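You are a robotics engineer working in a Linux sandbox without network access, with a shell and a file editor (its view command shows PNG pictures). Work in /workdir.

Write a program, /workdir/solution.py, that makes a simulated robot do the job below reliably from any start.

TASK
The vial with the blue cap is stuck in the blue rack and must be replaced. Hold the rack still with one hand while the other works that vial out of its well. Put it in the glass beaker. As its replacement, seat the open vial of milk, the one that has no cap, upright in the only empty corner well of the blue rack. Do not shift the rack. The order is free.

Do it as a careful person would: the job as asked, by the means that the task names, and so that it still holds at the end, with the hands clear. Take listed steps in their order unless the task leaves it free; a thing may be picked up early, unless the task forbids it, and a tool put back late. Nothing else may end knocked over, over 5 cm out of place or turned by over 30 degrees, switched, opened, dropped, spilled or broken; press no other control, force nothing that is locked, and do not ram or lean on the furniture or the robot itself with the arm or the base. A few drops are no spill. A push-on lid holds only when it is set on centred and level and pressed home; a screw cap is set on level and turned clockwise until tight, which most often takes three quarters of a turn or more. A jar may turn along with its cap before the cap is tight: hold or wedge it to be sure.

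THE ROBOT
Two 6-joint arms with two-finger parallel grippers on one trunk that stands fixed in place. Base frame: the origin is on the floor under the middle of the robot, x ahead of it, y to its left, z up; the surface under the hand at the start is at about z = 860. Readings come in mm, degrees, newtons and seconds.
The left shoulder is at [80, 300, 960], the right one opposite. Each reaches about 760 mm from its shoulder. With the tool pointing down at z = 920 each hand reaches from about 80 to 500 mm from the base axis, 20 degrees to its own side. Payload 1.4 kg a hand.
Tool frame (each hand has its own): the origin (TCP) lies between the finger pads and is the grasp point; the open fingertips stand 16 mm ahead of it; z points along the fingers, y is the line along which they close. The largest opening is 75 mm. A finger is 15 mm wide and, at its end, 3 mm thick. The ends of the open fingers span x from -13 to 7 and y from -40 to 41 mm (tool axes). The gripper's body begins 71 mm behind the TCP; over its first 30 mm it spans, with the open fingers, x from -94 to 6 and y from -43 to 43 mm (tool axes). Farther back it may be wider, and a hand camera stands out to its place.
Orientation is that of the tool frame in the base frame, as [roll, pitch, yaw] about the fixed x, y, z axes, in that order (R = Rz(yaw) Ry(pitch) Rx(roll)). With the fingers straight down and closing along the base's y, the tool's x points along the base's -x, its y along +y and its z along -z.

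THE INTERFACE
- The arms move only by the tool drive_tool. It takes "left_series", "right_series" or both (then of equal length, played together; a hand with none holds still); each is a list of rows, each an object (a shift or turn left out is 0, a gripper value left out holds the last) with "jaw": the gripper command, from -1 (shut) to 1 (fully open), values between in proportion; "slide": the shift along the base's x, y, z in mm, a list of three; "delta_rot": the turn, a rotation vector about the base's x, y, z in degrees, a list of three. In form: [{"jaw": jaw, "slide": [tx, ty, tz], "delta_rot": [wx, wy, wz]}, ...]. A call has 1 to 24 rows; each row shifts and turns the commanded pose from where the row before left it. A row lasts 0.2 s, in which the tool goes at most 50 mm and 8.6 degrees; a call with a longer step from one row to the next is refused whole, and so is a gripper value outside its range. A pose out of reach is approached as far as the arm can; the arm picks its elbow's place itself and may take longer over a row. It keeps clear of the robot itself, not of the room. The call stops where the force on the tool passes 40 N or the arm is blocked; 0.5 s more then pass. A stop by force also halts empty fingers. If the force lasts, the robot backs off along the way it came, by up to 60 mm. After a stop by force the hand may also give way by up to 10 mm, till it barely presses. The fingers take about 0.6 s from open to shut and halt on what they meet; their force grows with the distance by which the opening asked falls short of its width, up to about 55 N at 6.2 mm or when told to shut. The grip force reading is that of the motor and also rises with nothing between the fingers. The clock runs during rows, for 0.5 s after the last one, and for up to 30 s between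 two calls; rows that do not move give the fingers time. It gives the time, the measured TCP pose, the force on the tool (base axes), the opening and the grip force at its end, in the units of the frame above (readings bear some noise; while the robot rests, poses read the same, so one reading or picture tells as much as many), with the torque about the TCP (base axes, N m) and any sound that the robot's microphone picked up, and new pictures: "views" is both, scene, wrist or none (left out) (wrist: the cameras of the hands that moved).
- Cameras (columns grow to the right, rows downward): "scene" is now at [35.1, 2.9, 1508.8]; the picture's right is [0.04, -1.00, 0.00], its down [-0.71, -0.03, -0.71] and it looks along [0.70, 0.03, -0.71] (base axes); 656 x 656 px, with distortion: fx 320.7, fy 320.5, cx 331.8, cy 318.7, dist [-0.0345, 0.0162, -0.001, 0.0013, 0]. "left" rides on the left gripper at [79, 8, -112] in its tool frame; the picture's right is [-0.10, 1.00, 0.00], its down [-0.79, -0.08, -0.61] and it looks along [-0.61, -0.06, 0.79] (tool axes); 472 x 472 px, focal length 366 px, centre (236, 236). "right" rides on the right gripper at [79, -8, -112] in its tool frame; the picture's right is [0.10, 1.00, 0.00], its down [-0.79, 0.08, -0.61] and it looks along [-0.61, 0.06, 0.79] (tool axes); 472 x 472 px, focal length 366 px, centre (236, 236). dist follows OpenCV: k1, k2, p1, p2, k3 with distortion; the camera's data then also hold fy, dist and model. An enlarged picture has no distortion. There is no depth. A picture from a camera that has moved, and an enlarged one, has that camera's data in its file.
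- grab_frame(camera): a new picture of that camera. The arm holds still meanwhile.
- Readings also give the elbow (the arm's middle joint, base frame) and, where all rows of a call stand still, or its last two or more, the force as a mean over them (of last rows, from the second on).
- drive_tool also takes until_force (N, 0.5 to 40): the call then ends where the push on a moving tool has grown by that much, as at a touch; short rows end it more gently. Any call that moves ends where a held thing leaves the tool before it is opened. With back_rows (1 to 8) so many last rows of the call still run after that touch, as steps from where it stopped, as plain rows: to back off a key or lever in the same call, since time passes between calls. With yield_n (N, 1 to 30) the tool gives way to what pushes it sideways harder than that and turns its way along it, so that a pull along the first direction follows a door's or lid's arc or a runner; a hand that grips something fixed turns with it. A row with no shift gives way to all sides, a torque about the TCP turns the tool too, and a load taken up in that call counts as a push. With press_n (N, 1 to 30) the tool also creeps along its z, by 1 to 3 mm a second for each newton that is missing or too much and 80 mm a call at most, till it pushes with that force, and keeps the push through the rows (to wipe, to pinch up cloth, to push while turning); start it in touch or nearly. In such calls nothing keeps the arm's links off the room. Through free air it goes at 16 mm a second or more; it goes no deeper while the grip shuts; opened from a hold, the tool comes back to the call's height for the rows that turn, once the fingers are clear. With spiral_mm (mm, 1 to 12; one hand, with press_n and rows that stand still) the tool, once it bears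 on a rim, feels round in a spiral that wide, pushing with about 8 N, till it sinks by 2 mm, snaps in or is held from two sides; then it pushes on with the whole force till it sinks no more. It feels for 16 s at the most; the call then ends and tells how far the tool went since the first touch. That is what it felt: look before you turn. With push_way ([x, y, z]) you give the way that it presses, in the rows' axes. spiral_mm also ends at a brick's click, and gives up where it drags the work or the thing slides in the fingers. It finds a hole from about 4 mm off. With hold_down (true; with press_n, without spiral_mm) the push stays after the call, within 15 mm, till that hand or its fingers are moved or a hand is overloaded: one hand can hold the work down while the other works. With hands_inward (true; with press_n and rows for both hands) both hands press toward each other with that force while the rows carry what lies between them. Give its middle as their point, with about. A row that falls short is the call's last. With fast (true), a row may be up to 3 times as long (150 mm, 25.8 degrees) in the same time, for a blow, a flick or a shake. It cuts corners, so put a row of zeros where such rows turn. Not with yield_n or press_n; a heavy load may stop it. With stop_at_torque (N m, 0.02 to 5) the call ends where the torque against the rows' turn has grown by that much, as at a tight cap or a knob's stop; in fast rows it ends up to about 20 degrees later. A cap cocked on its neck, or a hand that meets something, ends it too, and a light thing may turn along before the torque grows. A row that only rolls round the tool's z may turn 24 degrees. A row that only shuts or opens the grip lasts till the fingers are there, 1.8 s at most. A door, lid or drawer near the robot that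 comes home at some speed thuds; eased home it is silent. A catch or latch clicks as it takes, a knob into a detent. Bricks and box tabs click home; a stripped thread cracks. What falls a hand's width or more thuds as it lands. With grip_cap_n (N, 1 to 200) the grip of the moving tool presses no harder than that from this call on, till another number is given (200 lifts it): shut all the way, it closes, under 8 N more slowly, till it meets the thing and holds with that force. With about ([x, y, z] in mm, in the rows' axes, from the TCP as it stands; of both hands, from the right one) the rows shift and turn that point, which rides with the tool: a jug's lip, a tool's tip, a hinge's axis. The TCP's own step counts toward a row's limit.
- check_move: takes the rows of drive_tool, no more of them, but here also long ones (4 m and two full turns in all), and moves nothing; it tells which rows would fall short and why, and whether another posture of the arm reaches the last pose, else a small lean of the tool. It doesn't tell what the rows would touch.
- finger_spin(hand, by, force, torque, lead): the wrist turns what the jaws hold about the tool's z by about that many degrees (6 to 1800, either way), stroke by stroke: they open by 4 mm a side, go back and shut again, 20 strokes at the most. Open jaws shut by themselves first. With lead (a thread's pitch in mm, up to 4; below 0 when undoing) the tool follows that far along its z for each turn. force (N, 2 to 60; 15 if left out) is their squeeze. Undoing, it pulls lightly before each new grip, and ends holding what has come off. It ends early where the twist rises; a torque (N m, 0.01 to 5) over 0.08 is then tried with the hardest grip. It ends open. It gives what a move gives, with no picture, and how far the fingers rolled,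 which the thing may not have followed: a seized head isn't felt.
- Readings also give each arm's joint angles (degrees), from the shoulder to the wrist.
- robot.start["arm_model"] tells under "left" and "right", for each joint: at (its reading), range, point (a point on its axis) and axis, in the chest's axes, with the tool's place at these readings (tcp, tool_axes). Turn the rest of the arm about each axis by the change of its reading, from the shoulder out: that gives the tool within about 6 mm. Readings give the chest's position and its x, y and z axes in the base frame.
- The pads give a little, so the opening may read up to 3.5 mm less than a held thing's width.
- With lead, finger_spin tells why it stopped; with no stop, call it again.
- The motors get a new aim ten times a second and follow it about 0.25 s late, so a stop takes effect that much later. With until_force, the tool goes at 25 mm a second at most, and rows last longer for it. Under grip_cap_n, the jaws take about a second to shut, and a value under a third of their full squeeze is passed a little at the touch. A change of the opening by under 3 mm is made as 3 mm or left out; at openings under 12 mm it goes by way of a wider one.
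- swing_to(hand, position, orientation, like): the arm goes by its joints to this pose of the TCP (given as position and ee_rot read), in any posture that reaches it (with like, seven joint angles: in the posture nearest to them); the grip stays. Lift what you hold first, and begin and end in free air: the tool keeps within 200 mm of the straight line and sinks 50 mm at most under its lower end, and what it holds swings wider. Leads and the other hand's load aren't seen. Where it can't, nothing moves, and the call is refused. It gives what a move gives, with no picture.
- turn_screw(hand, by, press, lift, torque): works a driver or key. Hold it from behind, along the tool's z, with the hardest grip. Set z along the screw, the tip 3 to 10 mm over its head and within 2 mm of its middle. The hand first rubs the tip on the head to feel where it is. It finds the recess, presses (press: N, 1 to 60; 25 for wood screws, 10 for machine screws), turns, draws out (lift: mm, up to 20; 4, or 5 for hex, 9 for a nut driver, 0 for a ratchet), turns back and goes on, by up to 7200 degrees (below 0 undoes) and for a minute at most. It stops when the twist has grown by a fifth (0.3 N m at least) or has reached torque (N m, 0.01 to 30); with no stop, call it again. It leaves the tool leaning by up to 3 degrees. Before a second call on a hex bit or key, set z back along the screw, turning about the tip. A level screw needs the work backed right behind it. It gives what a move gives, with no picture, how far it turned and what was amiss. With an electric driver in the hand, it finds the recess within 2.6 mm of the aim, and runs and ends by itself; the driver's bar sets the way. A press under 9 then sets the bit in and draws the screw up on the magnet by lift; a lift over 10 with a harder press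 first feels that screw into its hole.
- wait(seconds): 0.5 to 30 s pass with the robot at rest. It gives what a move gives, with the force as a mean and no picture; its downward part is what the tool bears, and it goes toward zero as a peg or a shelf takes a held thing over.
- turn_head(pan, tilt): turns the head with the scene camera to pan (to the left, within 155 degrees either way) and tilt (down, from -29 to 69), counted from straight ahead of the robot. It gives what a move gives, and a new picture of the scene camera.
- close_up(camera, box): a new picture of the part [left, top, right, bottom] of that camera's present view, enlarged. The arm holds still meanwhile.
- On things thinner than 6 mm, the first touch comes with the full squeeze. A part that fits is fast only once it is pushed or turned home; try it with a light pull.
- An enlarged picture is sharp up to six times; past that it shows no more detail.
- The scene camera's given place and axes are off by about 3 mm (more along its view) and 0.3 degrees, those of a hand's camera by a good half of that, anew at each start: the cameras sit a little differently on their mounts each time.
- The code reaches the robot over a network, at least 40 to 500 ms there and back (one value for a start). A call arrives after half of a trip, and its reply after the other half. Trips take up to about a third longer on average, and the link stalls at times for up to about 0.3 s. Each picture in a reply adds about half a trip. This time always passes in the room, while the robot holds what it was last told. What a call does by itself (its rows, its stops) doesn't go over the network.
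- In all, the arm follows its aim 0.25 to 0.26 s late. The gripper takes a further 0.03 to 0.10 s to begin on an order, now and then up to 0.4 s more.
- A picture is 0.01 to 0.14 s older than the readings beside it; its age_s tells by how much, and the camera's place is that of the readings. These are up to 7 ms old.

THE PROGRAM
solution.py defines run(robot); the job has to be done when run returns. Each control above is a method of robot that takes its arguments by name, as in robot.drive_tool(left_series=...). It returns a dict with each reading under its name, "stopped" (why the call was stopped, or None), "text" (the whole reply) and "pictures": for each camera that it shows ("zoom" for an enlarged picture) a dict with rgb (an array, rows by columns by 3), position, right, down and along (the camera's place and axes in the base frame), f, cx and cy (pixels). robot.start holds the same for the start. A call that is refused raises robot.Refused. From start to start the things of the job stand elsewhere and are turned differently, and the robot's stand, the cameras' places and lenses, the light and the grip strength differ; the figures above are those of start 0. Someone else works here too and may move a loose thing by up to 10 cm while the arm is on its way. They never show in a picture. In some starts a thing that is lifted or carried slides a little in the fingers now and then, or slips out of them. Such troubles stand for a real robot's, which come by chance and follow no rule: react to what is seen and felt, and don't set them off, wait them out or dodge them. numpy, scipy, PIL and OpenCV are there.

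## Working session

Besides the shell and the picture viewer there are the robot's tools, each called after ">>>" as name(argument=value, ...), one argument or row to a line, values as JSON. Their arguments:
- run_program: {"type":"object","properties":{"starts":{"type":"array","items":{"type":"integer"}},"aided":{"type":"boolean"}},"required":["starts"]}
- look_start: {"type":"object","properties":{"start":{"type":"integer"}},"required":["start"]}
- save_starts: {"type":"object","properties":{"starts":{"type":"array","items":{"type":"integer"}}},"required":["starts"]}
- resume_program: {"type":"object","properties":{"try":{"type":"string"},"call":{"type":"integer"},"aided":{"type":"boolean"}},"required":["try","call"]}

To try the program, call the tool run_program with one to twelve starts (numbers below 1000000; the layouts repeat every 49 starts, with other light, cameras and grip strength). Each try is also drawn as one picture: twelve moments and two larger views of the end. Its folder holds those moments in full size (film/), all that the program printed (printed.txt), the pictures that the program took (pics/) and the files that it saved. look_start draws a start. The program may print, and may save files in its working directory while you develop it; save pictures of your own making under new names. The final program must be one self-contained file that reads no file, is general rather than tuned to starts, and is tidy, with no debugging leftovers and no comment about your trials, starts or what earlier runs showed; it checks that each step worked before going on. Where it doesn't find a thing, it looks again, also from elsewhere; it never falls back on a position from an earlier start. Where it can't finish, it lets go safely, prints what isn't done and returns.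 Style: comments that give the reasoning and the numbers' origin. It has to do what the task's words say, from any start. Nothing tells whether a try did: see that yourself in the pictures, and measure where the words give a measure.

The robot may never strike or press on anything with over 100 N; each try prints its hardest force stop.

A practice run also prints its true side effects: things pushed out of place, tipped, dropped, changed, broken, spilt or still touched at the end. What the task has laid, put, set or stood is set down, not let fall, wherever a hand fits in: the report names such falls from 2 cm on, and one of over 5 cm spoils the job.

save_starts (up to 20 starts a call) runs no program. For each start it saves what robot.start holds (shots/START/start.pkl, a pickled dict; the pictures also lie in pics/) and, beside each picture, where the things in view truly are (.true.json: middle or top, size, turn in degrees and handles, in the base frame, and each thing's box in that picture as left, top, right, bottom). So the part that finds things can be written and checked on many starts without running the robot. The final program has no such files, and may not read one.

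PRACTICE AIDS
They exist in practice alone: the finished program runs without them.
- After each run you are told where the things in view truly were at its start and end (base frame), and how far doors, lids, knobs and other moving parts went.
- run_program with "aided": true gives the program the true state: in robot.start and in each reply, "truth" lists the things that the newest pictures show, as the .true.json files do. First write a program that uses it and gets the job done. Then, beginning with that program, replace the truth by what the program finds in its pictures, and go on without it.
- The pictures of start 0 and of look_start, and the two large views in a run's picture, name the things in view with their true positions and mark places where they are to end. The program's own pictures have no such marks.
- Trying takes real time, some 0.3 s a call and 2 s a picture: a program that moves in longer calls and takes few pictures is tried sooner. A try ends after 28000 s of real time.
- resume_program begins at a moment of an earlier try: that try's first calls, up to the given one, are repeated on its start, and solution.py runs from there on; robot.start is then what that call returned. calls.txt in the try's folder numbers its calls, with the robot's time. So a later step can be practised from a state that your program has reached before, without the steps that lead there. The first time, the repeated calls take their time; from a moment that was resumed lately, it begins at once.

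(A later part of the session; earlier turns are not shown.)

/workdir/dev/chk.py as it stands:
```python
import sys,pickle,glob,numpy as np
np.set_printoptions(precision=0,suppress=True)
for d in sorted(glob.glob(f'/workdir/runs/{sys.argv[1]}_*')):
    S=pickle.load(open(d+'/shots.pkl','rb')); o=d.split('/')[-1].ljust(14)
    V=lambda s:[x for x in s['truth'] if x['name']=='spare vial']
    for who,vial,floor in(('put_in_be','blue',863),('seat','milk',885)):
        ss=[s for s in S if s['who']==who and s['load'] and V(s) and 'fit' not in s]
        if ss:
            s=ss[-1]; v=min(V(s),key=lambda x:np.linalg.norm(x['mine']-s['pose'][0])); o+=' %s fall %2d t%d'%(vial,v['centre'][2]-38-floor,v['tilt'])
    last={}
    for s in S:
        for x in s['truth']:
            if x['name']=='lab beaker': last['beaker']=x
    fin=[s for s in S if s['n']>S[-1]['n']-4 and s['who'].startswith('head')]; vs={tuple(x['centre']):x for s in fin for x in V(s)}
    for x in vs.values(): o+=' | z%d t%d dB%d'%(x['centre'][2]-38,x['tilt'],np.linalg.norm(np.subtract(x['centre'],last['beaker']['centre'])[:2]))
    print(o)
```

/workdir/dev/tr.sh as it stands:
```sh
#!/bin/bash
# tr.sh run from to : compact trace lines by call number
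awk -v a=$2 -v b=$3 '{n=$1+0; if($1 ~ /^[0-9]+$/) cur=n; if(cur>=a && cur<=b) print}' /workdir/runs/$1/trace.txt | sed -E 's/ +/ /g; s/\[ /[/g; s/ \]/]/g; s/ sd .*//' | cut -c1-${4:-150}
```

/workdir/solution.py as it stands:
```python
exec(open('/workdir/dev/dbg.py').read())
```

>>> run_program(
  starts=[102,105,107,109,116,117,118,120],
  aided=true,
)

```text
start 102: the program ran to its end; ended at 295 s after 166 calls; force stops 0; side effects: none; picture: runs/025_start102/film.png
truly, at the start (base frame, mm): sample rack middle [526.0, 285.0, 903.0], turned -101.0 degrees; lab beaker middle [623.0, -88.0, 907.0], turned -116.0 degrees; spare vial middle [539.0, -120.0, 898.0], turned 20.0 degrees; tray 5 rack front left well top [429.0, 139.0, 885.0], turned -101.0 degrees; vial cap middle [454.0, 275.0, 958.0], turned -11.0 degrees; sample vial middle [590.0, 250.0, 923.0], turned -11.0 degrees; sample vial middle [581.0, 204.0, 923.0], turned -11.0 degrees; sample vial middle [598.0, 295.0, 923.0], turned -11.0 degrees; vial cap middle [590.0, 250.0, 958.0], turned -11.0 degrees; vial cap middle [581.0, 204.0, 958.0], turned -11.0 degrees; vial cap middle [598.0, 295.0, 958.0], turned -11.0 degrees; sample vial middle [573.0, 159.0, 923.0], turned -11.0 degrees; sample vial middle [607.0, 340.0, 923.0], turned -11.0 degrees; vial cap middle [573.0, 159.0, 958.0], turned -11.0 degrees; vial cap middle [607.0, 340.0, 958.0], turned -11.0 degrees; sample vial middle [564.0, 114.0, 923.0], turned -11.0 degrees
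truly, at the end (base frame, mm): sample rack middle [526.0, 285.0, 903.0], turned -101.0 degrees; spare vial middle [626.0, -85.0, 902.0], turned -62.0 degrees; lab beaker middle [623.0, -88.0, 907.0], turned -116.0 degrees; spare vial middle [429.0, 137.0, 923.0], turned 49.0 degrees; vial cap middle [488.0, 456.0, 958.0], turned -11.0 degrees; sample vial middle [488.0, 456.0, 923.0], turned -11.0 degrees; vial cap middle [623.0, 431.0, 958.0], turned -11.0 degrees; vial cap middle [615.0, 385.0, 958.0], turned -11.0 degrees; vial cap middle [606.0, 340.0, 958.0], turned -11.0 degrees; sample vial middle [623.0, 431.0, 923.0], turned -11.0 degrees; sample vial middle [615.0, 385.0, 923.0], turned -11.0 degrees; vial cap middle [598.0, 295.0, 958.0], turned -11.0 degrees; sample vial middle [606.0, 340.0, 923.0], turned -11.0 degrees; sample vial middle [598.0, 295.0, 923.0], turned -11.0 degrees; vial cap middle [590.0, 250.0, 958.0], turned -11.0 degrees; sample vial middle [590.0, 250.0, 923.0], turned -11.0 degrees
truly, parts that move: right bench drawer slides from 0 (shut) to 360 (open) mm: 0 at the start, 0 to 0 on the way, 0 at the end; mixer switch turns from 0 (shut) to 60 (open) degrees: 0 at the start, 0 to 0 on the way, 0 at the end; mixer cup slides from 0 (shut) to 4 (open) mm: -0 at the start, -0 to -0 on the way, -0 at the end
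10> plan_routes L t36 a4 b82 s+0/+0 f0 c6 > R t52 a6 b80 s+0/+0 f16 c40
10> plan_hold c32 [-138.   46.] t52.0
10> plan_hold c21 [92. 46.] t20.0
75> plan_routes R t52 a6 b80 s+0/+0 f16 c39
120> plan_routes R t48 a5 b68 s+0/+0 f16 c16
Done: both vials are seen in their places.

start 105: the program ran to its end; ended at 218 s after 139 calls; force stops 0; side effects: none; picture: runs/025_start105/film.png
truly, at the start (base frame, mm): sample rack middle [557.0, 199.0, 903.0], turned -93.0 degrees; lab beaker middle [685.0, -290.0, 907.0], turned -58.0 degrees; spare vial middle [583.0, -105.0, 898.0], turned -67.0 degrees; vial cap middle [487.0, 180.0, 958.0], turned -3.0 degrees; sample vial middle [630.0, 264.0, 923.0], turned -3.0 degrees; sample vial middle [633.0, 310.0, 923.0], turned -3.0 degrees; sample vial middle [627.0, 218.0, 923.0], turned -3.0 degrees; vial cap middle [630.0, 264.0, 958.0], turned -3.0 degrees; vial cap middle [633.0, 310.0, 958.0], turned -3.0 degrees; sample vial middle [635.0, 356.0, 923.0], turned -3.0 degrees; vial cap middle [627.0, 218.0, 958.0], turned -3.0 degrees; vial cap middle [635.0, 356.0, 958.0], turned -3.0 degrees; sample vial middle [625.0, 172.0, 923.0], turned -3.0 degrees; vial cap middle [625.0, 172.0, 958.0], turned -3.0 degrees; right bench drawer middle [602.0, -63.0, 718.0], slid to 0.0 (shut 0.0, open 360.0); sample vial middle [622.0, 126.0, 923.0], turned -3.0 degrees
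truly, at the end (base frame, mm): sample rack middle [557.0, 199.0, 903.0], turned -93.0 degrees; lab beaker middle [686.0, -291.0, 907.0], turned -59.0 degrees; spare vial middle [478.0, 43.0, 923.0], turned -48.0 degrees; vial cap middle [498.0, 364.0, 958.0], turned -3.0 degrees; sample vial middle [498.0, 364.0, 923.0], turned -3.0 degrees; vial cap middle [635.0, 356.0, 958.0], turned -3.0 degrees; sample vial middle [635.0, 356.0, 923.0], turned -3.0 degrees; vial cap middle [633.0, 310.0, 958.0], turned -3.0 degrees; sample vial middle [633.0, 310.0, 923.0], turned -3.0 degrees; vial cap middle [630.0, 264.0, 958.0], turned -3.0 degrees
truly, parts that move: right bench drawer slides from 0 (shut) to 360 (open) mm: 0 at the start, 0 to 0 on the way, 0 at the end; mixer switch turns from 0 (shut) to 60 (open) degrees: 0 at the start, 0 to 0 on the way, 0 at the end; mixer cup slides from 0 (shut) to 4 (open) mm: -0 at the start, -0 to -0 on the way, -0 at the end; kitchen scale tare button slides from 0 (shut) to 2 (open) mm: -0 at the start, -0 to -0 on the way, -0 at the end
10> plan_routes R t65 a7 b81 s+10/+0 f18 c68
10> plan_hold c33 [-138.   46.] t50.0
10> plan_hold c23 [92.  0.] t32.0
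82> plan_routes R t48 a5 b68 s+0/+0 f16 c15
Done: both vials are seen in their places.

start 107: the program ran to its end; ended at 409 s after 211 calls; force stops 0; side effects: spare vial/cap was pushed out of place; spare vial/cap came off; picture: runs/025_start107/film.png
truly, at the start (base frame, mm): sample rack middle [498.0, 207.0, 903.0], turned -73.0 degrees; lab beaker middle [457.0, -96.0, 907.0], turned 162.0 degrees; spare vial middle [505.0, -285.0, 898.0], turned 151.0 degrees; vial cap middle [386.0, 341.0, 958.0], turned 17.0 degrees; sample vial middle [386.0, 341.0, 923.0], turned 17.0 degrees; mixer switch middle [648.0, -140.0, 896.0], turned to 0.0 degrees (shut 0.0, open 60.0); vial cap middle [518.0, 381.0, 958.0], turned 17.0 degrees; right bench drawer middle [502.0, -63.0, 718.0], slid to 0.0 (shut 0.0, open 360.0); sample vial middle [518.0, 381.0, 923.0], turned 17.0 degrees; vial cap middle [531.0, 337.0, 958.0], turned 17.0 degrees; sample vial middle [531.0, 337.0, 923.0], turned 17.0 degrees; vortex mixer plug middle [728.0, -368.0, 935.0], turned 180.0 degrees; vortex mixer cord middle [743.0, -277.0, 870.0]; vial cap middle [544.0, 293.0, 958.0], turned 17.0 degrees; vial cap middle [439.0, 165.0, 958.0], turned 17.0 degrees; sample vial middle [544.0, 293.0, 923.0], turned 17.0 degrees
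truly, at the end (base frame, mm): sample rack middle [498.0, 207.0, 903.0], turned -73.0 degrees; spare vial middle [438.0, 164.0, 923.0], turned 16.0 degrees; lab beaker middle [457.0, -95.0, 907.0], turned 162.0 degrees; spare vial middle [479.0, 33.0, 923.0], turned -172.0 degrees; vial cap middle [386.0, 341.0, 958.0], turned 17.0 degrees; sample vial middle [386.0, 341.0, 923.0], turned 17.0 degrees; vial cap middle [518.0, 381.0, 958.0], turned 17.0 degrees; sample vial middle [518.0, 381.0, 923.0], turned 17.0 degrees; vial cap middle [531.0, 337.0, 958.0], turned 17.0 degrees; sample vial middle [531.0, 337.0, 923.0], turned 17.0 degrees; vial cap middle [544.0, 293.0, 958.0], turned 17.0 degrees; sample vial middle [544.0, 293.0, 923.0], turned 17.0 degrees; right bay front latch middle [642.0, 525.0, 984.0], turned to 90.0 degrees (shut 0.0, open 90.0); vial cap middle [557.0, 249.0, 958.0], turned 17.0 degrees; sample vial middle [557.0, 249.0, 923.0], turned 17.0 degrees; vial cap middle [571.0, 205.0, 958.0], turned 17.0 degrees
truly, parts that move: mixer switch turns from 0 (shut) to 60 (open) degrees: 0 at the start, 0 to 0 on the way, 0 at the end; right bench drawer slides from 0 (shut) to 360 (open) mm: 0 at the start, 0 to 0 on the way, 0 at the end; right bay front latch turns from 0 (shut) to 90 (open) degrees: 90 at the start, 90 to 90 on the way, 90 at the end; mixer cup slides from 0 (shut) to 4 (open) mm: -0 at the start, -0 to -0 on the way, -0 at the end
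10> plan_routes L t48 a5 b80 s+0/+0 f16 c37
10> plan_hold c30 [-138.    0.] t48.0
10> plan_hold c21 [92. -0.] t16.0
!! 34 heard: pop
43> plan_routes L t48 a14 b86 s+0/+0 f18 c27
76> plan_routes R t32 a4 b82 s-45/+0 f16 c36
Setback: the blue-capped vial is not where it was.
88> plan_routes L t48 a5 b80 s+30/+0 f16 c44
Setback: the blue-capped vial is not where it was.
101> plan_routes R t32 a4 b82 s+45/+0 f16 c59
Setback: the blue-capped vial is not where it was.
112> plan_routes L t50 a6 b80 s+45/+0 f16 c66
Setback: the blue-capped vial is not where it was.
125> plan_routes R t24 a3 b82 s+30/+0 f16 c69
Setback: the blue-capped vial is not where it was.
136> plan_routes L t48 a5 b80 s+30/+0 f16 c79
Setback: the blue-capped vial is not where it was.
149> plan_routes R t44 a9 b81 s-30/+0 f18 c81
Setback: the blue-capped vial is not where it was.
160> plan_routes R t46 a5 b69 s+0/+0 f16 c13
Not done: the blue-capped vial is not in the beaker.

start 109: the program ran to its end; ended at 225 s after 141 calls; force stops 0; side effects: none; picture: runs/025_start109/film.png
truly, at the start (base frame, mm): sample rack middle [526.0, 164.0, 903.0], turned -93.0 degrees; lab beaker middle [521.0, -163.0, 907.0], turned -88.0 degrees; spare vial middle [439.0, -78.0, 898.0], turned 169.0 degrees; sample vial middle [465.0, 328.0, 923.0], turned -3.0 degrees; vial cap middle [465.0, 328.0, 958.0], turned -3.0 degrees; vial cap middle [456.0, 144.0, 958.0], turned -3.0 degrees; sample vial middle [600.0, 276.0, 923.0], turned -3.0 degrees; sample vial middle [603.0, 322.0, 923.0], turned -3.0 degrees; sample vial middle [598.0, 230.0, 923.0], turned -3.0 degrees; vial cap middle [600.0, 276.0, 958.0], turned -3.0 degrees; vial cap middle [603.0, 322.0, 958.0], turned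 -3.0 degrees; vial cap middle [598.0, 230.0, 958.0], turned -3.0 degrees; sample vial middle [596.0, 184.0, 923.0], turned -3.0 degrees; vial cap middle [596.0, 184.0, 958.0], turned -3.0 degrees; mixer switch middle [648.0, -90.0, 896.0], turned to 0.0 degrees (shut 0.0, open 60.0); sample vial middle [594.0, 138.0, 923.0], turned -3.0 degrees
truly, at the end (base frame, mm): sample rack middle [526.0, 164.0, 903.0], turned -93.0 degrees; spare vial middle [523.0, -158.0, 902.0], turned -75.0 degrees; lab beaker middle [524.0, -159.0, 907.0], turned -88.0 degrees; spare vial middle [450.0, 6.0, 923.0], turned 175.0 degrees; vial cap middle [465.0, 328.0, 958.0], turned -3.0 degrees; sample vial middle [465.0, 328.0, 923.0], turned -3.0 degrees; vial cap middle [602.0, 322.0, 958.0], turned -3.0 degrees; right bay front latch middle [642.0, 575.0, 984.0], turned to 90.0 degrees (shut 0.0, open 90.0); sample vial middle [602.0, 322.0, 923.0], turned -3.0 degrees; vial cap middle [600.0, 276.0, 958.0], turned -3.0 degrees; sample vial middle [600.0, 276.0, 923.0], turned -3.0 degrees; vial cap middle [598.0, 230.0, 958.0], turned -3.0 degrees; vial cap middle [523.0, -158.0, 937.0], turned -75.0 degrees; count button middle [678.0, 395.0, 932.0], slid to -0.0 (shut 0.0, open 3.0); sample vial middle [598.0, 230.0, 923.0], turned -3.0 degrees; vial cap middle [596.0, 184.0, 958.0], turned -3.0 degrees
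truly, parts that move: mixer switch turns from 0 (shut) to 60 (open) degrees: 0 at the start, 0 to 0 on the way, 0 at the end; right bench drawer slides from 0 (shut) to 360 (open) mm: 0 at the start, 0 to 0 on the way, 0 at the end; right bay front latch turns from 0 (shut) to 90 (open) degrees: 90 at the start, 90 to 90 on the way, 90 at the end; count button slides from 0 (shut) to 3 (open) mm: -0 at the start, -0 to -0 on the way, -0 at the end; mixer cup slides from 0 (shut) to 4 (open) mm: -0 at the start, -0 to -0 on the way, -0 at the end
10> plan_routes R t48 a5 b80 s+20/+0 f16 c49
10> plan_hold c26 [-138.    0.] t46.0
10> plan_hold c22 [92. 46.] t16.0
!! 56 beaker moved [5. 2. 0.]
Setback: the blue-capped vial did not go into the beaker.
64> plan_routes R t48 a9 b84 s+0/-20 f16 c35
!! 75 beaker moved [-3.  0.  0.]
97> plan_routes R t42 a5 b69 s+0/+0 f16 c14
Done: both vials are seen in their places.

start 116: the program ran to its end; ended at 333 s after 209 calls; force stops 0; side effects: none; picture: runs/025_start116/film.png
truly, at the start (base frame, mm): sample rack middle [519.0, 145.0, 903.0], turned 113.0 degrees; lab beaker middle [592.0, -164.0, 907.0], turned 69.0 degrees; spare vial middle [451.0, -327.0, 898.0], turned 170.0 degrees; tray 5 rack front left well top [518.0, 320.0, 885.0], turned 113.0 degrees; sample vial middle [392.0, 265.0, 923.0], turned -157.0 degrees; vial cap middle [392.0, 265.0, 958.0], turned -157.0 degrees; sample vial middle [410.0, 223.0, 923.0], turned -157.0 degrees; vial cap middle [410.0, 223.0, 958.0], turned -157.0 degrees; sample vial middle [428.0, 181.0, 923.0], turned -157.0 degrees; vial cap middle [428.0, 181.0, 958.0], turned -157.0 degrees; sample vial middle [447.0, 139.0, 923.0], turned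 -157.0 degrees; vial cap middle [447.0, 139.0, 958.0], turned -157.0 degrees; vial cap middle [573.0, 194.0, 958.0], turned -157.0 degrees; middle bench drawer middle [552.0, 600.0, 718.0], slid to 0.0 (shut 0.0, open 360.0); sample vial middle [465.0, 96.0, 923.0], turned -157.0 degrees; vial cap middle [465.0, 96.0, 958.0], turned -157.0 degrees
truly, at the end (base frame, mm): sample rack middle [519.0, 145.0, 903.0], turned 113.0 degrees; lab beaker middle [593.0, -164.0, 907.0], turned 69.0 degrees; spare vial middle [519.0, 319.0, 923.0], turned -110.0 degrees; tray 5 rack front left well top [518.0, 320.0, 885.0], turned 113.0 degrees; vial cap middle [392.0, 265.0, 958.0], turned -157.0 degrees; sample vial middle [392.0, 265.0, 923.0], turned -157.0 degrees; vial cap middle [410.0, 223.0, 958.0], turned -157.0 degrees; sample vial middle [410.0, 223.0, 923.0], turned -157.0 degrees; vial cap middle [428.0, 181.0, 958.0], turned -157.0 degrees; sample vial middle [428.0, 181.0, 923.0], turned -157.0 degrees; vial cap middle [447.0, 139.0, 958.0], turned -157.0 degrees; sample vial middle [447.0, 139.0, 923.0], turned -157.0 degrees; right bay front latch middle [692.0, 475.0, 984.0], turned to 90.0 degrees (shut 0.0, open 90.0); vial cap middle [465.0, 96.0, 958.0], turned -157.0 degrees; sample vial middle [465.0, 96.0, 923.0], turned -157.0 degrees
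truly, parts that move: middle bench drawer slides from 0 (shut) to 360 (open) mm: 0 at the start, 0 to 0 on the way, 0 at the end; right bay front latch turns from 0 (shut) to 90 (open) degrees: 90 at the start, 90 to 90 on the way, 90 at the end; right bench drawer slides from 0 (shut) to 360 (open) mm: 0 at the start, 0 to 0 on the way, 0 at the end; mixer switch turns from 0 (shut) to 60 (open) degrees: 0 at the start, 0 to 0 on the way, 0 at the end; mixer cup slides from 0 (shut) to 4 (open) mm: -0 at the start, -0 to -0 on the way, -0 at the end; count button slides from 0 (shut) to 3 (open) mm: -0 at the start, -0 to -0 on the way, -0 at the end
10> plan_routes L t48 a5 b80 s-10/+0 f0 c10 > R t48 a5 b80 s+0/+0 f16 c31
10> plan_hold c30 [-138.    0.] t50.0
72> plan_routes R t48 a5 b80 s+0/+0 f16 c31
119> plan_routes R t32 a4 b66 s+0/+0 f0 c0 > L t48 a5 b68 s+0/+0 f16 c15
163> plan_routes L t48 a5 b68 s+0/+0 f16 c15
Done: both vials are seen in their places.

start 117: the program ran to its end; ended at 273 s after 171 calls; force stops 0; side effects: none; picture: runs/025_start117/film.png
truly, at the start (base frame, mm): sample rack middle [553.0, 157.0, 903.0], turned 94.0 degrees; lab beaker middle [593.0, -159.0, 907.0], turned -99.0 degrees; spare vial middle [473.0, -174.0, 898.0], turned 7.0 degrees; sample vial middle [472.0, 312.0, 923.0], turned -176.0 degrees; sample vial middle [475.0, 266.0, 923.0], turned -176.0 degrees; vial cap middle [472.0, 312.0, 958.0], turned -176.0 degrees; vial cap middle [475.0, 266.0, 958.0], turned -176.0 degrees; sample vial middle [479.0, 221.0, 923.0], turned -176.0 degrees; vial cap middle [479.0, 221.0, 958.0], turned -176.0 degrees; sample vial middle [482.0, 175.0, 923.0], turned -176.0 degrees; vial cap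 middle [482.0, 175.0, 958.0], turned -176.0 degrees; sample vial middle [486.0, 129.0, 923.0], turned -176.0 degrees; vial cap middle [486.0, 129.0, 958.0], turned -176.0 degrees; sample vial middle [489.0, 83.0, 923.0], turned -176.0 degrees; vial cap middle [489.0, 83.0, 958.0], turned -176.0 degrees; sample vial middle [497.0, -9.0, 923.0], turned -176.0 degrees
truly, at the end (base frame, mm): sample rack middle [553.0, 157.0, 903.0], turned 94.0 degrees; lab beaker middle [592.0, -161.0, 907.0], turned -100.0 degrees; spare vial middle [608.0, 322.0, 923.0], turned 49.0 degrees; vial cap middle [472.0, 312.0, 958.0], turned -176.0 degrees; sample vial middle [472.0, 312.0, 923.0], turned -176.0 degrees; vial cap middle [475.0, 266.0, 958.0], turned -176.0 degrees; sample vial middle [475.0, 266.0, 923.0], turned -176.0 degrees; vial cap middle [479.0, 221.0, 958.0], turned -176.0 degrees; sample vial middle [479.0, 221.0, 923.0], turned -176.0 degrees; vial cap middle [482.0, 175.0, 958.0], turned -176.0 degrees; sample vial middle [482.0, 175.0, 923.0], turned -176.0 degrees; right bay front latch middle [692.0, 525.0, 984.0], turned to 90.0 degrees (shut 0.0, open 90.0); vial cap middle [486.0, 129.0, 958.0], turned -176.0 degrees; sample vial middle [486.0, 129.0, 923.0], turned -176.0 degrees
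truly, parts that move: right bench drawer slides from 0 (shut) to 360 (open) mm: 0 at the start, 0 to 0 on the way, 0 at the end; mixer switch turns from 0 (shut) to 60 (open) degrees: 0 at the start, 0 to 0 on the way, 0 at the end; right bay front latch turns from 0 (shut) to 90 (open) degrees: 90 at the start, 90 to 90 on the way, 90 at the end; mixer cup slides from 0 (shut) to 4 (open) mm: -0 at the start, -0 to -0 on the way, -0 at the end; count button slides from 0 (shut) to 3 (open) mm: -0 at the start, -0 to -0 on the way, -0 at the end
10> plan_routes L t44 a5 b81 s+0/+0 f0 c21 > R t48 a5 b80 s+0/+0 f16 c31
10> plan_hold c28 [-138.    0.] t48.0
75> plan_routes R t48 a5 b80 s+0/+0 f16 c31
122> plan_routes L t48 a5 b64 s+0/-10 f16 c29
Done: both vials are seen in their places.

start 118: the program ran to its end; ended at 243 s after 122 calls; force stops 0; side effects: none; picture: runs/025_start118/film.png
truly, at the start (base frame, mm): sample rack middle [569.0, 169.0, 903.0], turned -89.0 degrees; lab beaker middle [625.0, -255.0, 907.0], turned -61.0 degrees; spare vial middle [525.0, -174.0, 898.0], turned 161.0 degrees; tray 5 rack front left well top [502.0, 7.0, 885.0], turned -89.0 degrees; sample vial middle [498.0, 329.0, 923.0], turned 1.0 degrees; vial cap middle [498.0, 329.0, 958.0], turned 1.0 degrees; vial cap middle [500.0, 145.0, 958.0], turned 1.0 degrees; right bench drawer middle [552.0, -113.0, 718.0], slid to 0.0 (shut 0.0, open 360.0); mixer switch middle [698.0, -190.0, 896.0], turned to 0.0 degrees (shut 0.0, open 60.0); sample vial middle [637.0, 285.0, 923.0], turned 1.0 degrees; sample vial middle [636.0, 331.0, 923.0], turned 1.0 degrees; sample vial middle [637.0, 239.0, 923.0], turned 1.0 degrees; vial cap middle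 [637.0, 285.0, 958.0], turned 1.0 degrees; vial cap middle [636.0, 331.0, 958.0], turned 1.0 degrees; vial cap middle [637.0, 239.0, 958.0], turned 1.0 degrees; sample vial middle [638.0, 193.0, 923.0], turned 1.0 degrees
truly, at the end (base frame, mm): sample rack middle [569.0, 169.0, 903.0], turned -89.0 degrees; spare vial middle [629.0, -258.0, 902.0], turned -63.0 degrees; lab beaker middle [625.0, -255.0, 907.0], turned -61.0 degrees; spare vial middle [502.0, 8.0, 923.0], turned -179.0 degrees; vial cap middle [498.0, 329.0, 958.0], turned 1.0 degrees; sample vial middle [498.0, 329.0, 923.0], turned 1.0 degrees; vial cap middle [636.0, 331.0, 958.0], turned 1.0 degrees; sample vial middle [636.0, 331.0, 923.0], turned 1.0 degrees; right bay front latch middle [692.0, 475.0, 984.0], turned to 90.0 degrees (shut 0.0, open 90.0); vial cap middle [637.0, 285.0, 958.0], turned 1.0 degrees; sample vial middle [637.0, 285.0, 923.0], turned 1.0 degrees; vial cap middle [629.0, -258.0, 937.0], turned -63.0 degrees; vial cap middle [637.0, 239.0, 958.0], turned 1.0 degrees; sample vial middle [637.0, 239.0, 923.0], turned 1.0 degrees
truly, parts that move: right bench drawer slides from 0 (shut) to 360 (open) mm: 0 at the start, 0 to 0 on the way, 0 at the end; mixer switch turns from 0 (shut) to 60 (open) degrees: 0 at the start, 0 to 0 on the way, 0 at the end; right bay front latch turns from 0 (shut) to 90 (open) degrees: 90 at the start, 90 to 90 on the way, 90 at the end; mixer cup slides from 0 (shut) to 4 (open) mm: -0 at the start, -0 to -0 on the way, -0 at the end
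10> plan_routes L t48 a5 b80 s+0/+0 f0 c8 > R t48 a5 b80 s+0/+0 f16 c33
10> plan_hold c33 [-138.   -0.] t48.0
10> plan_hold c23 [92. 46.] t24.0
75> plan_routes R t48 a5 b68 s+0/+0 f16 c13
Done: both vials are seen in their places.

start 120: the program ran to its end; ended at 293 s after 167 calls; force stops 0; side effects: none; picture: runs/025_start120/film.png
truly, at the start (base frame, mm): sample rack middle [555.0, 251.0, 903.0], turned 103.0 degrees; lab beaker middle [634.0, -181.0, 907.0], turned -134.0 degrees; spare vial middle [432.0, -59.0, 898.0], turned 68.0 degrees; sample vial middle [472.0, 303.0, 923.0], turned -167.0 degrees; vial cap middle [472.0, 303.0, 958.0], turned -167.0 degrees; sample vial middle [483.0, 258.0, 923.0], turned -167.0 degrees; vial cap middle [483.0, 258.0, 958.0], turned -167.0 degrees; sample vial middle [493.0, 213.0, 923.0], turned -167.0 degrees; vial cap middle [493.0, 213.0, 958.0], turned -167.0 degrees; sample vial middle [503.0, 168.0, 923.0], turned -167.0 degrees; vial cap middle [503.0, 168.0, 958.0], turned -167.0 degrees; sample vial middle [513.0, 124.0, 923.0], turned -167.0 degrees; vial cap middle [513.0, 124.0, 958.0], turned -167.0 degrees; sample vial middle [524.0, 79.0, 923.0], turned -167.0 degrees; vial cap middle [524.0, 79.0, 958.0], turned -167.0 degrees; vial cap middle [617.0, 289.0, 958.0], turned -167.0 degrees
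truly, at the end (base frame, mm): sample rack middle [555.0, 251.0, 903.0], turned 103.0 degrees; lab beaker middle [634.0, -181.0, 907.0], turned -134.0 degrees; spare vial middle [585.0, 423.0, 923.0], turned 124.0 degrees; vial cap middle [452.0, 393.0, 958.0], turned -167.0 degrees; sample vial middle [452.0, 393.0, 923.0], turned -167.0 degrees; vial cap middle [462.0, 348.0, 958.0], turned -167.0 degrees; sample vial middle [462.0, 348.0, 923.0], turned -167.0 degrees; vial cap middle [472.0, 303.0, 958.0], turned -167.0 degrees; sample vial middle [472.0, 303.0, 923.0], turned -167.0 degrees; vial cap middle [483.0, 258.0, 958.0], turned -167.0 degrees; sample vial middle [483.0, 258.0, 923.0], turned -167.0 degrees; vial cap middle [493.0, 213.0, 958.0], turned -167.0 degrees; sample vial middle [493.0, 213.0, 923.0], turned -167.0 degrees; vial cap middle [503.0, 168.0, 958.0], turned -167.0 degrees; right bay front latch middle [692.0, 525.0, 984.0], turned to 90.0 degrees (shut 0.0, open 90.0); sample vial middle [503.0, 168.0, 923.0], turned -167.0 degrees
truly, parts that move: right bench drawer slides from 0 (shut) to 360 (open) mm: 0 at the start, 0 to 0 on the way, 0 at the end; mixer switch turns from 0 (shut) to 60 (open) degrees: 0 at the start, 0 to 0 on the way, 0 at the end; right bay front latch turns from 0 (shut) to 90 (open) degrees: 90 at the start, 90 to 90 on the way, 90 at the end; count button slides from 0 (shut) to 3 (open) mm: -0 at the start, -0 to -0 on the way, -0 at the end; mixer cup slides from 0 (shut) to 4 (open) mm: -0 at the start, -0 to -0 on the way, -0 at the end
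10> plan_routes L t46 a5 b81 s+0/+0 f0 c13 > R t50 a6 b80 s+10/+0 f16 c40
10> plan_hold c39 [-138.    0.] t62.0
72> plan_routes R t50 a6 b80 s+10/+0 f16 c40
119> plan_routes L t44 a5 b69 s+0/+0 f16 c14
Done: both vials are seen in their places.
```

```bash
cd /workdir; dev/tr.sh 025_start107 20 46 170; python dev/chk.py 025; ls runs/025_start107 runs/025_start107/pics | head -80
```

```text
 20 36.2 R hold_rack [530.5 70.8 958.7] lag [-0.3 1.2 4.3] [-0.1 -0.5 0.4] F [1 1 2] gap 0.0 37
 21 39.0 R hold_rack [529.2 69. 953.6] lag [24.6 19.8 57.6] [6.7 -8.7 0.1] F [-4 -2 6] gap 0.0 37
 22 43.3 L calibrate [384.9 187.1 1056.8] lag [1.1 2.8 0.9] [0.1 0.2 0.1] F [3 -1 2] gap 64.0 0
 23 view calibrate TRUE vial[437.2 165.3 885.] t0 beaker[455.2 -95.7] vial[503.2 -284.7 860.] t0
 23 learn left 240 err [-9.2 -0.6 1.1 -2.7 0.2 1.4] change [-9.2 -0.6 1.1 -2.7 0.2 1.4]
 24 47.1 L pull_out [407.3 175.6 1001.3] lag [-0.9 -0. 3.4] [-0.5 -0.3 0.4] F [0 1 3] gap 64.0 0
 25 view pull_out TRUE vial[437.2 165.3 885.] t0 beaker[455.2 -95.7] vial[503.2 -284.7 860.] t0
 25 learn left 190 err [-8.4 0.4 0.7 -2.8 0.2 1.1] change [0.3 0.8 -1. -0.1 0. -0.1]
 26 50.5 L pull_out [419.3 172.7 984.4] lag [-0.1 0.4 3.1] [-0.3 0.1 0.2] F [0 0 2] gap 64.0 0
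 27 52.5 L pull_out [421.4 171.1 980.2] lag [-1.1 0.5 4.7] [-0.1 -0.2 0.1] F [0 1 1] gap 64.0 0
 28 54.2 L pull_out [424.2 170.7 976.9] lag [-0. 0.8 4.4] [-0.1 -0.3 0.2] F [-3 1 0] gap 64.0 0
 29 view pull_out TRUE vial[437.2 165.3 885.] t0 beaker[455.2 -95.7] vial[503.2 -284.7 860.] t0
 29 learn left 142 err [-8.2 0.8 0.4 -2.9 0.3 0.9] change [0. 0.2 -0.8 -0.1 0.1 -0.2]
 30 57.7 L pull_out [428.9 168.7 969.9] lag [0.2 0.5 4.] [0. -0.3 -0.1] F [-1 0 2] gap 64.0 0
 31 59.1 L pull_out [430. 168.4 968.2] lag [-0. 1. 4.2] [0.1 -0.4 -0.3] F [1 1 2] gap 64.0 0
 32 60.7 L grasp [429.9 168.1 968.1] lag [-0.1 0.7 4.1] [-0.1 -0.3 0.] F [-1 0 2] gap 39.9 51
 33 63.1 L raise_to [428.7 168.5 976.7] b[434. 166.5 893.4] lag [-1.3 1.1 -5.5] [0.3 0.6 0.] F [-1 0 -3] gap 39.9 52
!! 34 heard: pop
 34 65.5 L raise_to [429.3 168.4 994.2] b[434.4 166.5 910.9] lag [-0.7 0.9 -6.1] [0.3 0.8 0.] F [0 0 -4] gap 39.9 52
 35 68.0 L raise_to [428.7 168.4 1010.1] b[433.6 166.6 926.8] lag [-1.3 0.9 -8.3] [0.4 0.9 -0.1] F [1 1 -4] gap 39.9 52
 36 70.3 L raise_to [429.1 168. 1028.7] b[434.2 166.1 945.4] lag [-0.8 0.5 -7.9] [0.3 0.8 -0.1] F [0 1 -3] gap 39.9 52
 37 72.8 L raise_to [428.5 168.4 1047.5] b[433.9 166.3 964.3] lag [-1.3 0.8 -6.8] [0.2 0.6 -0.] F [0 1 -3] gap 39.9 52
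 38 74.8 R let_go_of [531.6 71.2 956.1] lag [0.8 1.6 1.7] [0.2 -0.3 0.1] F [-6 -4 -2] gap 0.0 37
 39 77.0 R let_go_of [530.4 68.4 1009.2] lag [-1. -1.5 4.5] [0.4 -0.4 0.1] F [-6 -6 -3] gap 0.0 37
 40 78.6 L raise_to [428.2 168.6 1073.] b[434.5 166.2 989.9] lag [-1.5 1. -1.6] [-0. -0. -0.1] F [-3 1 -5] gap 39.9 52
 42 85.7 R park [302.2 -482.3 1080.4] lag [2.6 -1.8 0.4] [-0.3 -0.1 0.1] F [3 -2 4] gap 0.0 36
 43 fit blue [442. 165.9 987.1] moved [7. 1.7 -3.] lean [0.3 -1.2] 0.35 ERR [5.2 2.7 102.1] tilt 0
43> plan_routes L t48 a14 b86 s+0/+0 f18 c27
 44 90.0 L face [316. 47. 1087.4] b[297.4 55.8 1002.6] lag [-0.7 0.6 0.3] [-0.2 -0. -0.1] F [-4 6 -6] gap 39.9 52
 45 view face TRUE vial[436.2 164.3 885.] t0 beaker[455.2 -95.7] vial[503.2 -284.7 860.] t0
 rim [455.6 -94.7 955.5] 0.39
 46 95.1 L put_in_be [444.1 -85.7 1067.9] b[453.7 -95.5 981.7] lag [-3.7 0.8 0.9] [0.3 0.2 0.2] F [-4 3 -3] gap 39.9 52
025_start102   blue fall 17 t1 milk fall  7 t2 | z864 t0 dB4 | z885 t0 dB297
025_start105   blue fall 26 t1 milk fall  2 t1 | z885 t0 dB393
025_start107   blue fall -3 t0 milk fall  7 t2 | z885 t0 dB259 | z885 t0 dB129
025_start109   blue fall 20 t3 milk fall  7 t1 | z864 t0 dB1 | z885 t0 dB180
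025_start116   blue fall 19 t1 milk fall  5 t2 | z885 t0 dB488
025_start117   blue fall 14 t2 milk fall  8 t2 | z885 t0 dB483
025_start118   blue fall 19 t1 milk fall  9 t2 | z864 t0 dB5 | z885 t0 dB290
025_start120   blue fall 16 t1 milk fall  5 t2 | z885 t0 dB605
runs/025_start107:
calls.txt
film
film.png
pics
printed.txt
shots.pkl
solution.py
trace.txt

runs/025_start107/pics:
000_left.json
000_left.png
000_right.json
000_right.png
000_scene.json
000_scene.png
006_scene.json
006_scene.png
007_zoom.json
007_zoom.png
008_zoom.json
008_zoom.png
009_zoom.json
009_zoom.png
010_zoom.json
010_zoom.png
011_zoom.json
011_zoom.png
015_right.json
015_right.png
017_right.json
017_right.png
028_left.json
028_left.png
031_left.json
031_left.png
036_left.json
036_left.png
055_zoom.json
055_zoom.png
058_left.json
058_left.png
061_zoom.json
061_zoom.png
068_left.json
068_left.png
069_zoom.json
069_zoom.png
083_left.json
083_left.png
086_left.json
086_left.png
093_zoom.json
093_zoom.png
094_zoom.json
094_zoom.png
095_zoom.json
095_zoom.png
096_zoom.json
096_zoom.png
099_right.json
099_right.png
101_right.json
101_right.png
104_right.json
104_right.png
108_zoom.json
108_zoom.png
109_zoom.json
109_zoom.png
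110_zoom.json
110_zoom.png
111_zoom.json
111_zoom.png
115_left.json
115_left.png
117_left.json
117_left.png
119_left.json
```

```bash
cd /workdir; for r in runs/02[1-5]_*; do [ -f $r/trace.txt ] && { echo $r; grep -E "^ *[0-9]+ +[0-9.]+ [LR] (grasp|raise_to)" $r/trace.txt | head -5 | sed -E 's/ +/ /g; s/\[ /[/g; s/ \]/]/g' | awk '{print}' | sed -E 's/.*(grasp|raise_to) \[[^]]* ([0-9.]+)\]( b\[[^]]* ([0-9.]+)\])? lag \[[^]]* (-?[0-9.]+)\] \[[^]]*\] F \[([^]]*)\] gap ([0-9.]+) ([0-9]+)/\1 z\2 lag\5 F(\6) g\7 \8/' | cut -c1-60 | tr '\n' '|' | sed 's/raise_to //g; s/grasp //'; echo; }; done 2>&1 | head -70
```

```text
runs/021_start15
z968.4 lag5.6 F(-10 3 0) g40.3 58|z977.6 lag-3. F(1 1 -2) g40.3 58|z988.2 lag-10.3 F(-2 1 -4) g40.3 58|z1012.4 lag-4.2 F(-5 1 -3) g40.3 58|z1031.9 lag-2.6 F(-10 2 -4) g40.3 58|
runs/021_start16
z967.2 lag3.7 F(-8 1 0) g40.2 58|z970.2 lag-11.2 F(8 0 0) g40.2 58|z991.5 lag-8. F(-5 0 -3) g40.2 58|z1009.2 lag-8.2 F(1 1 -2) g40.2 58|z1029.2 lag-6.1 F(-4 0 -3) g40.2 58|
runs/021_start17
z966.3 lag0.5 F(-3 0 0) g38.8 50|z974.5 lag-9.4 F(0 -1 -3) g38.8 50|z992.9 lag-9. F(-3 0 -4) g38.8 50|z1010.7 lag-9.3 F(0 0 -3) g38.8 50|z1027.7 lag-10.4 F(0 0 -2) g38.8 50|
runs/021_start25
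z964.8 lag3. F(2 0 1) g40.2 56|z977.7 lag-1.8 F(0 0 0) g40.2 56|z999. lag1.7 F(-2 0 0) g40.2 56|z1009.5 lag-5.2 F(8 -2 1) g40.2 56|z1022.2 lag-10.3 F(0 1 -1) g40.2 56|
runs/021_start36
z969.2 lag3.1 F(-2 1 0) g40.3 54|z978.3 lag-5.7 F(-3 1 -2) g40.3 54|z993.7 lag-8.2 F(-10 2 -4) g40.3 54|z1010.9 lag-8.7 F(-9 2 -5) g40.3 54|z1031.5 lag-5.9 F(6 -1 1) g40.3 54|
runs/021_start38
z968.7 lag3.8 F(-2 -4 -1) g39.5 53|z979.1 lag-3.9 F(-3 -3 -2) g39.5 53|z991.5 lag-9.7 F(0 0 -2) g39.5 53|z1006.5 lag-12.9 F(0 -1 -3) g39.5 53|z1026.1 lag-11.5 F(-1 -2 -3) g39.5 53|
runs/023_start55
z965.4 lag4.7 F(-7 1 -1) g38.8 56|z975.2 lag-3.6 F(-4 0 -2) g38.8 56|z987.2 lag-9.7 F(-8 1 -2) g38.8 56|z1001.8 lag-13.1 F(-3 0 -2) g38.8 56|z1020.3 lag-12.6 F(-1 0 -2) g38.8 56|
runs/023_start61
z965.9 lag2.6 F(-2 0 0) g39.9 54|z975.3 lag-6. F(-1 0 -2) g39.9 54|z990.5 lag-8.8 F(-1 0 -3) g39.9 54|z1007.9 lag-9.4 F(-1 -1 -2) g39.9 54|z1027.1 lag-8.2 F(-2 0 -3) g39.9 54|
runs/024_start61
z965.5 lag3.9 F(-5 0 -1) g39.9 54|z975. lag-4.6 F(-2 1 -1) g39.9 54|z987.3 lag-10.3 F(0 1 -3) g39.9 54|z1005.6 lag-10.1 F(0 0 -2) g39.9 54|z1024.5 lag-9.2 F(1 0 -3) g39.9 54|
runs/024_start62
z969.5 lag6.4 F(1 0 1) g39.4 55|z982.4 lag1.2 F(-14 -8 -4) g39.4 56|z1003.1 lag3.8 F(-10 -6 -2) g39.4 56|z1019.6 lag2.1 F(-6 -4 -1) g39.4 56|z1029.2 lag-6.1 F(4 3 2) g39.4 55|
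runs/024_start63
z965.6 lag5.7 F(-6 -5 0) g40.2 55|z981.2 lag3.2 F(-8 -7 -4) g40.2 55|z1000.1 lag4. F(-3 -3 -1) g40.2 55|z1013.6 lag-0.5 F(-2 -1 -2) g40.2 54|z1019.8 lag-12.1 F(5 4 0) g40.2 55|
runs/024_start72
z966.5 lag3.3 F(-4 0 0) g38.8 53|z978.4 lag-2.7 F(-3 0 -2) g38.8 53|z993.6 lag-5.5 F(-2 0 -3) g38.8 53|z1012.1 lag-5.1 F(-3 0 -2) g38.8 53|z1033.8 lag-1.5 F(-4 1 -3) g38.8 53|
runs/024_start75
z968.6 lag3. F(-3 0 1) g40.3 50|z985.5 lag2. F(-11 1 -4) g40.3 50|z1004.4 lag2.7 F(-6 2 -2) g40.3 50|z1023. lag3. F(-7 1 -4) g40.3 49|z1041.4 lag3.1 F(-8 1 -4) g40.3 50|
runs/024_start76
z966.5 lag1.4 F(-3 0 0) g40.0 55|z979.5 lag-3.5 F(-3 0 -1) g40.0 56|z996.7 lag-4.4 F(-2 1 -2) g40.0 56|z1015.2 lag-3.9 F(-4 0 -3) g40.0 56|z1034.7 lag-2.5 F(-1 1 -1) g40.0 56|
runs/024_start92
z961.8 lag2.8 F(1 0 2) g39.7 56|z969.8 lag-7. F(2 -1 -1) g39.7 57|z985.2 lag-9.3 F(4 -1 -1) g39.7 57|z1012.7 lag0.6 F(2 -2 0) g39.7 57|z1032.9 lag3.4 F(2 -1 1) g39.7 57|
runs/024_start93
z968.1 lag5.1 F(-2 0 1) g38.9 57|z979.5 lag-1.6 F(-3 0 -2) g38.8 57|z994. lag-5.2 F(-6 0 -4) g38.8 57|z1010.4 lag-6.8 F(-2 1 -2) g38.8 57|z1030.3 lag-5. F(-3 1 -2) g38.8 58|
runs/025_start102
z968.1 lag2.7 F(0 -1 0) g39.9 60|z981.3 lag-2.1 F(-6 0 -4) g39.9 60|z998.7 lag-2.6 F(-2 0 -3) g39.9 60|z1017.2 lag-2. F(-3 0 -2) g39.9 60|z1036.4 lag-0.7 F(-3 0 -3) g39.9 60|
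runs/025_start105
z968.7 lag5.1 F(-1 -1 0) g39.6 51|z975.9 lag-5.7 F(-5 -5 -2) g39.6 51|z987.2 lag-12.4 F(0 -1 -2) g39.6 52|z1003.7 lag-14. F(-1 -1 -3) g39.6 51|z1023.2 lag-12.5 F(1 1 -2) g39.6 51|
runs/025_start107
z968.1 lag4.1 F(-1 0 2) g39.9 51|z976.7 lag-5.5 F(-1 0 -3) g39.9 52|z994.2 lag-6.1 F(0 0 -4) g39.9 52|z1010.1 lag-8.3 F(1 1 -4) g39.9 52|z1028.7 lag-7.9 F(0 1 -3) g39.9 52|
runs/025_start109
z967.8 lag4.9 F(-5 -5 0) g38.6 55|z983.7 lag2.7 F(-4 -4 -2) g38.6 55|z1001.7 lag2.6 F(-10 -9 -5) g38.6 54|z1019.1 lag1.8 F(-6 -6 -3) g38.6 55|z1038.3 lag2.8 F(-4 -4 -4) g38.6 55|
runs/025_start116
z968.9 lag3.9 F(0 0 2) g40.2 56|z978.4 lag-4.6 F(-4 0 -4) g40.2 56|z993.7 lag-7.3 F(-2 0 -3) g40.2 56|z1011.7 lag-7.3 F(-2 0 -3) g40.2 55|z1031.7 lag-5.3 F(-4 0 -4) g40.2 56|
runs/025_start117
z969.1 lag6.4 F(-4 1 0) g38.8 52|z983.1 lag2.4 F(-8 0 -4) g38.8 54|z1000.1 lag1.3 F(-7 1 -4) g38.8 52|z1018.7 lag1.8 F(-12 2 -4) g38.8 52|z1030.3 lag-4.6 F(-8 1 -5) g38.8 53|
runs/025_start118
z966. lag2.5 F(-5 -4 1) g39.1 57|z982.4 lag0.6 F(-6 -6 -2) g39.1 58|z994.3 lag-5.5 F(6 3 1) g39.1 57|z1004.7 lag-13. F(-6 -6 -4) g39.1 57|z1025.1 lag-10.6 F(4 3 2) g39.1 57|
runs/025_start120
z966.4 lag5.1 F(-5 1 -1) g39.1 52|z979. lag-0.5 F(-5 0 -2) g38.9 52|z998.5 lag0.8 F(-6 1 -3) g38.9 52|z1018.5 lag2.5 F(-8 0 -3) g38.9 53|z1036.7 lag2.4 F(-6 0 -2) g38.9 52|
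```

```bash
cd /workdir; sed -n 28,50p runs/025_start107/calls.txt | cut -c1-260; python - <<'EOF'
import cv2,numpy as np
d='runs/025_start107/pics/'
ims=[cv2.resize(cv2.imread(d+n+'.png'),(472,472)) for n in('036_left','055_zoom','058_left')]
cv2.imwrite('dev/a.png',np.hstack(ims))
EOF
ls runs/025_start107/film
```

```text
28 54.2 s drive_tool
29 55.5 s drive_tool
30 57.7 s drive_tool
31 59.1 s drive_tool
32 60.7 s drive_tool
33 63.1 s drive_tool
34 65.5 s drive_tool
35 68.0 s drive_tool
36 70.3 s drive_tool
37 72.8 s drive_tool
38 74.8 s drive_tool
39 77.0 s drive_tool
40 78.6 s drive_tool
41 84.3 s drive_tool
42 85.7 s drive_tool
43 85.9 s close_up
44 90.0 s drive_tool
45 91.2 s drive_tool
46 95.1 s drive_tool
47 95.4 s close_up
48 98.0 s drive_tool
49 99.6 s drive_tool
50 101.2 s drive_tool
00_0s.png
01_26s.png
02_44s.png
03_70s.png
04_95s.png
05_122s.png
06_148s.png
07_184s.png
08_229s.png
09_293s.png
10_342s.png
11_409s.png
```

View /workdir/dev/a.png

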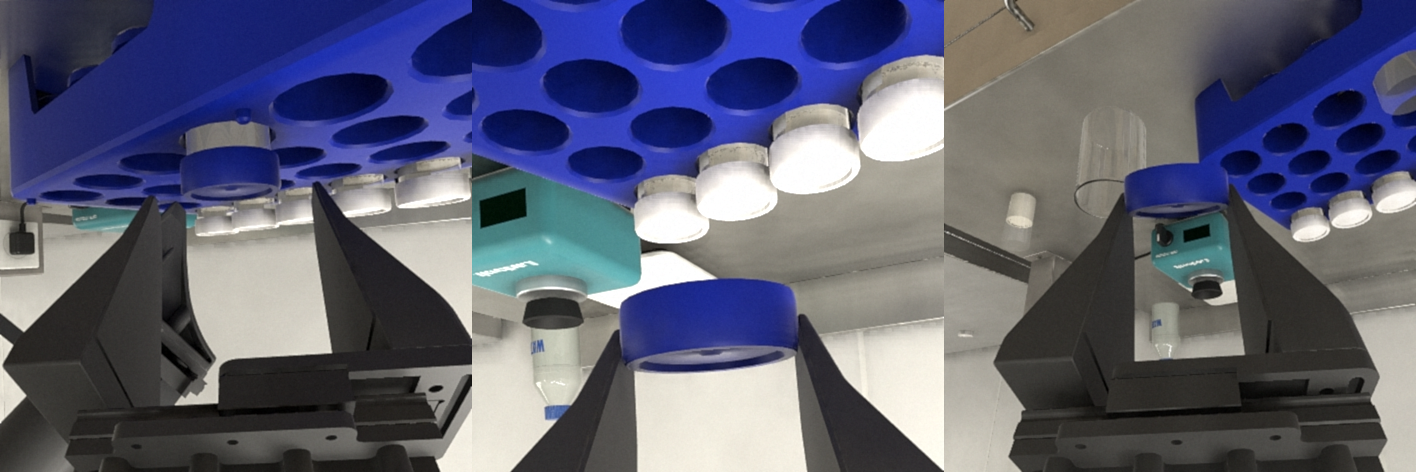

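```bash
cd /workdir; cat > dev/x_pull.py <<'EOF'
import numpy as np
np.set_printoptions(precision=2,suppress=True,linewidth=200)
H='left'
def show(r,tag=''):
    T=r.get('truth') or []; p=np.array(r[H+'_position'])
    o=[]
    for nm in('spare vial','vial cap','sample rack'):
        ts=[x for x in T if x['name']==nm and 'centre' in x]
        if ts:
            t=min(ts,key=lambda x:np.linalg.norm(np.subtract(x['centre'],p))); o.append('%s%s t%s y%s'%(nm[-4:],t['centre'],t.get('tilt'),t['yaw']))
    snd=[l for l in r['text'].splitlines() if 'heard' in l]
    print(tag,p,np.array(r[H+'_ee_rot']),'F',np.array(r[H+'_ft_force']),'M',np.array(r[H+'_moment']),r[H+'_finger_gap'],' '.join(o).replace('.0',''),snd)
def go(robot,rows,tag='',**k):
    r=robot.drive_tool(**{H+'_series':rows},views='wrist',**k); show(r,tag); return r
def run(robot):
    go(robot,[{},{},{}],'rest')
    for i in range(12): go(robot,[{'slide':[0,0,2.5]},{},{},{}],'up%d'%i)
EOF
echo "exec(open('/workdir/dev/x_pull.py').read())" > solution.py
```

```text
(no output)
```

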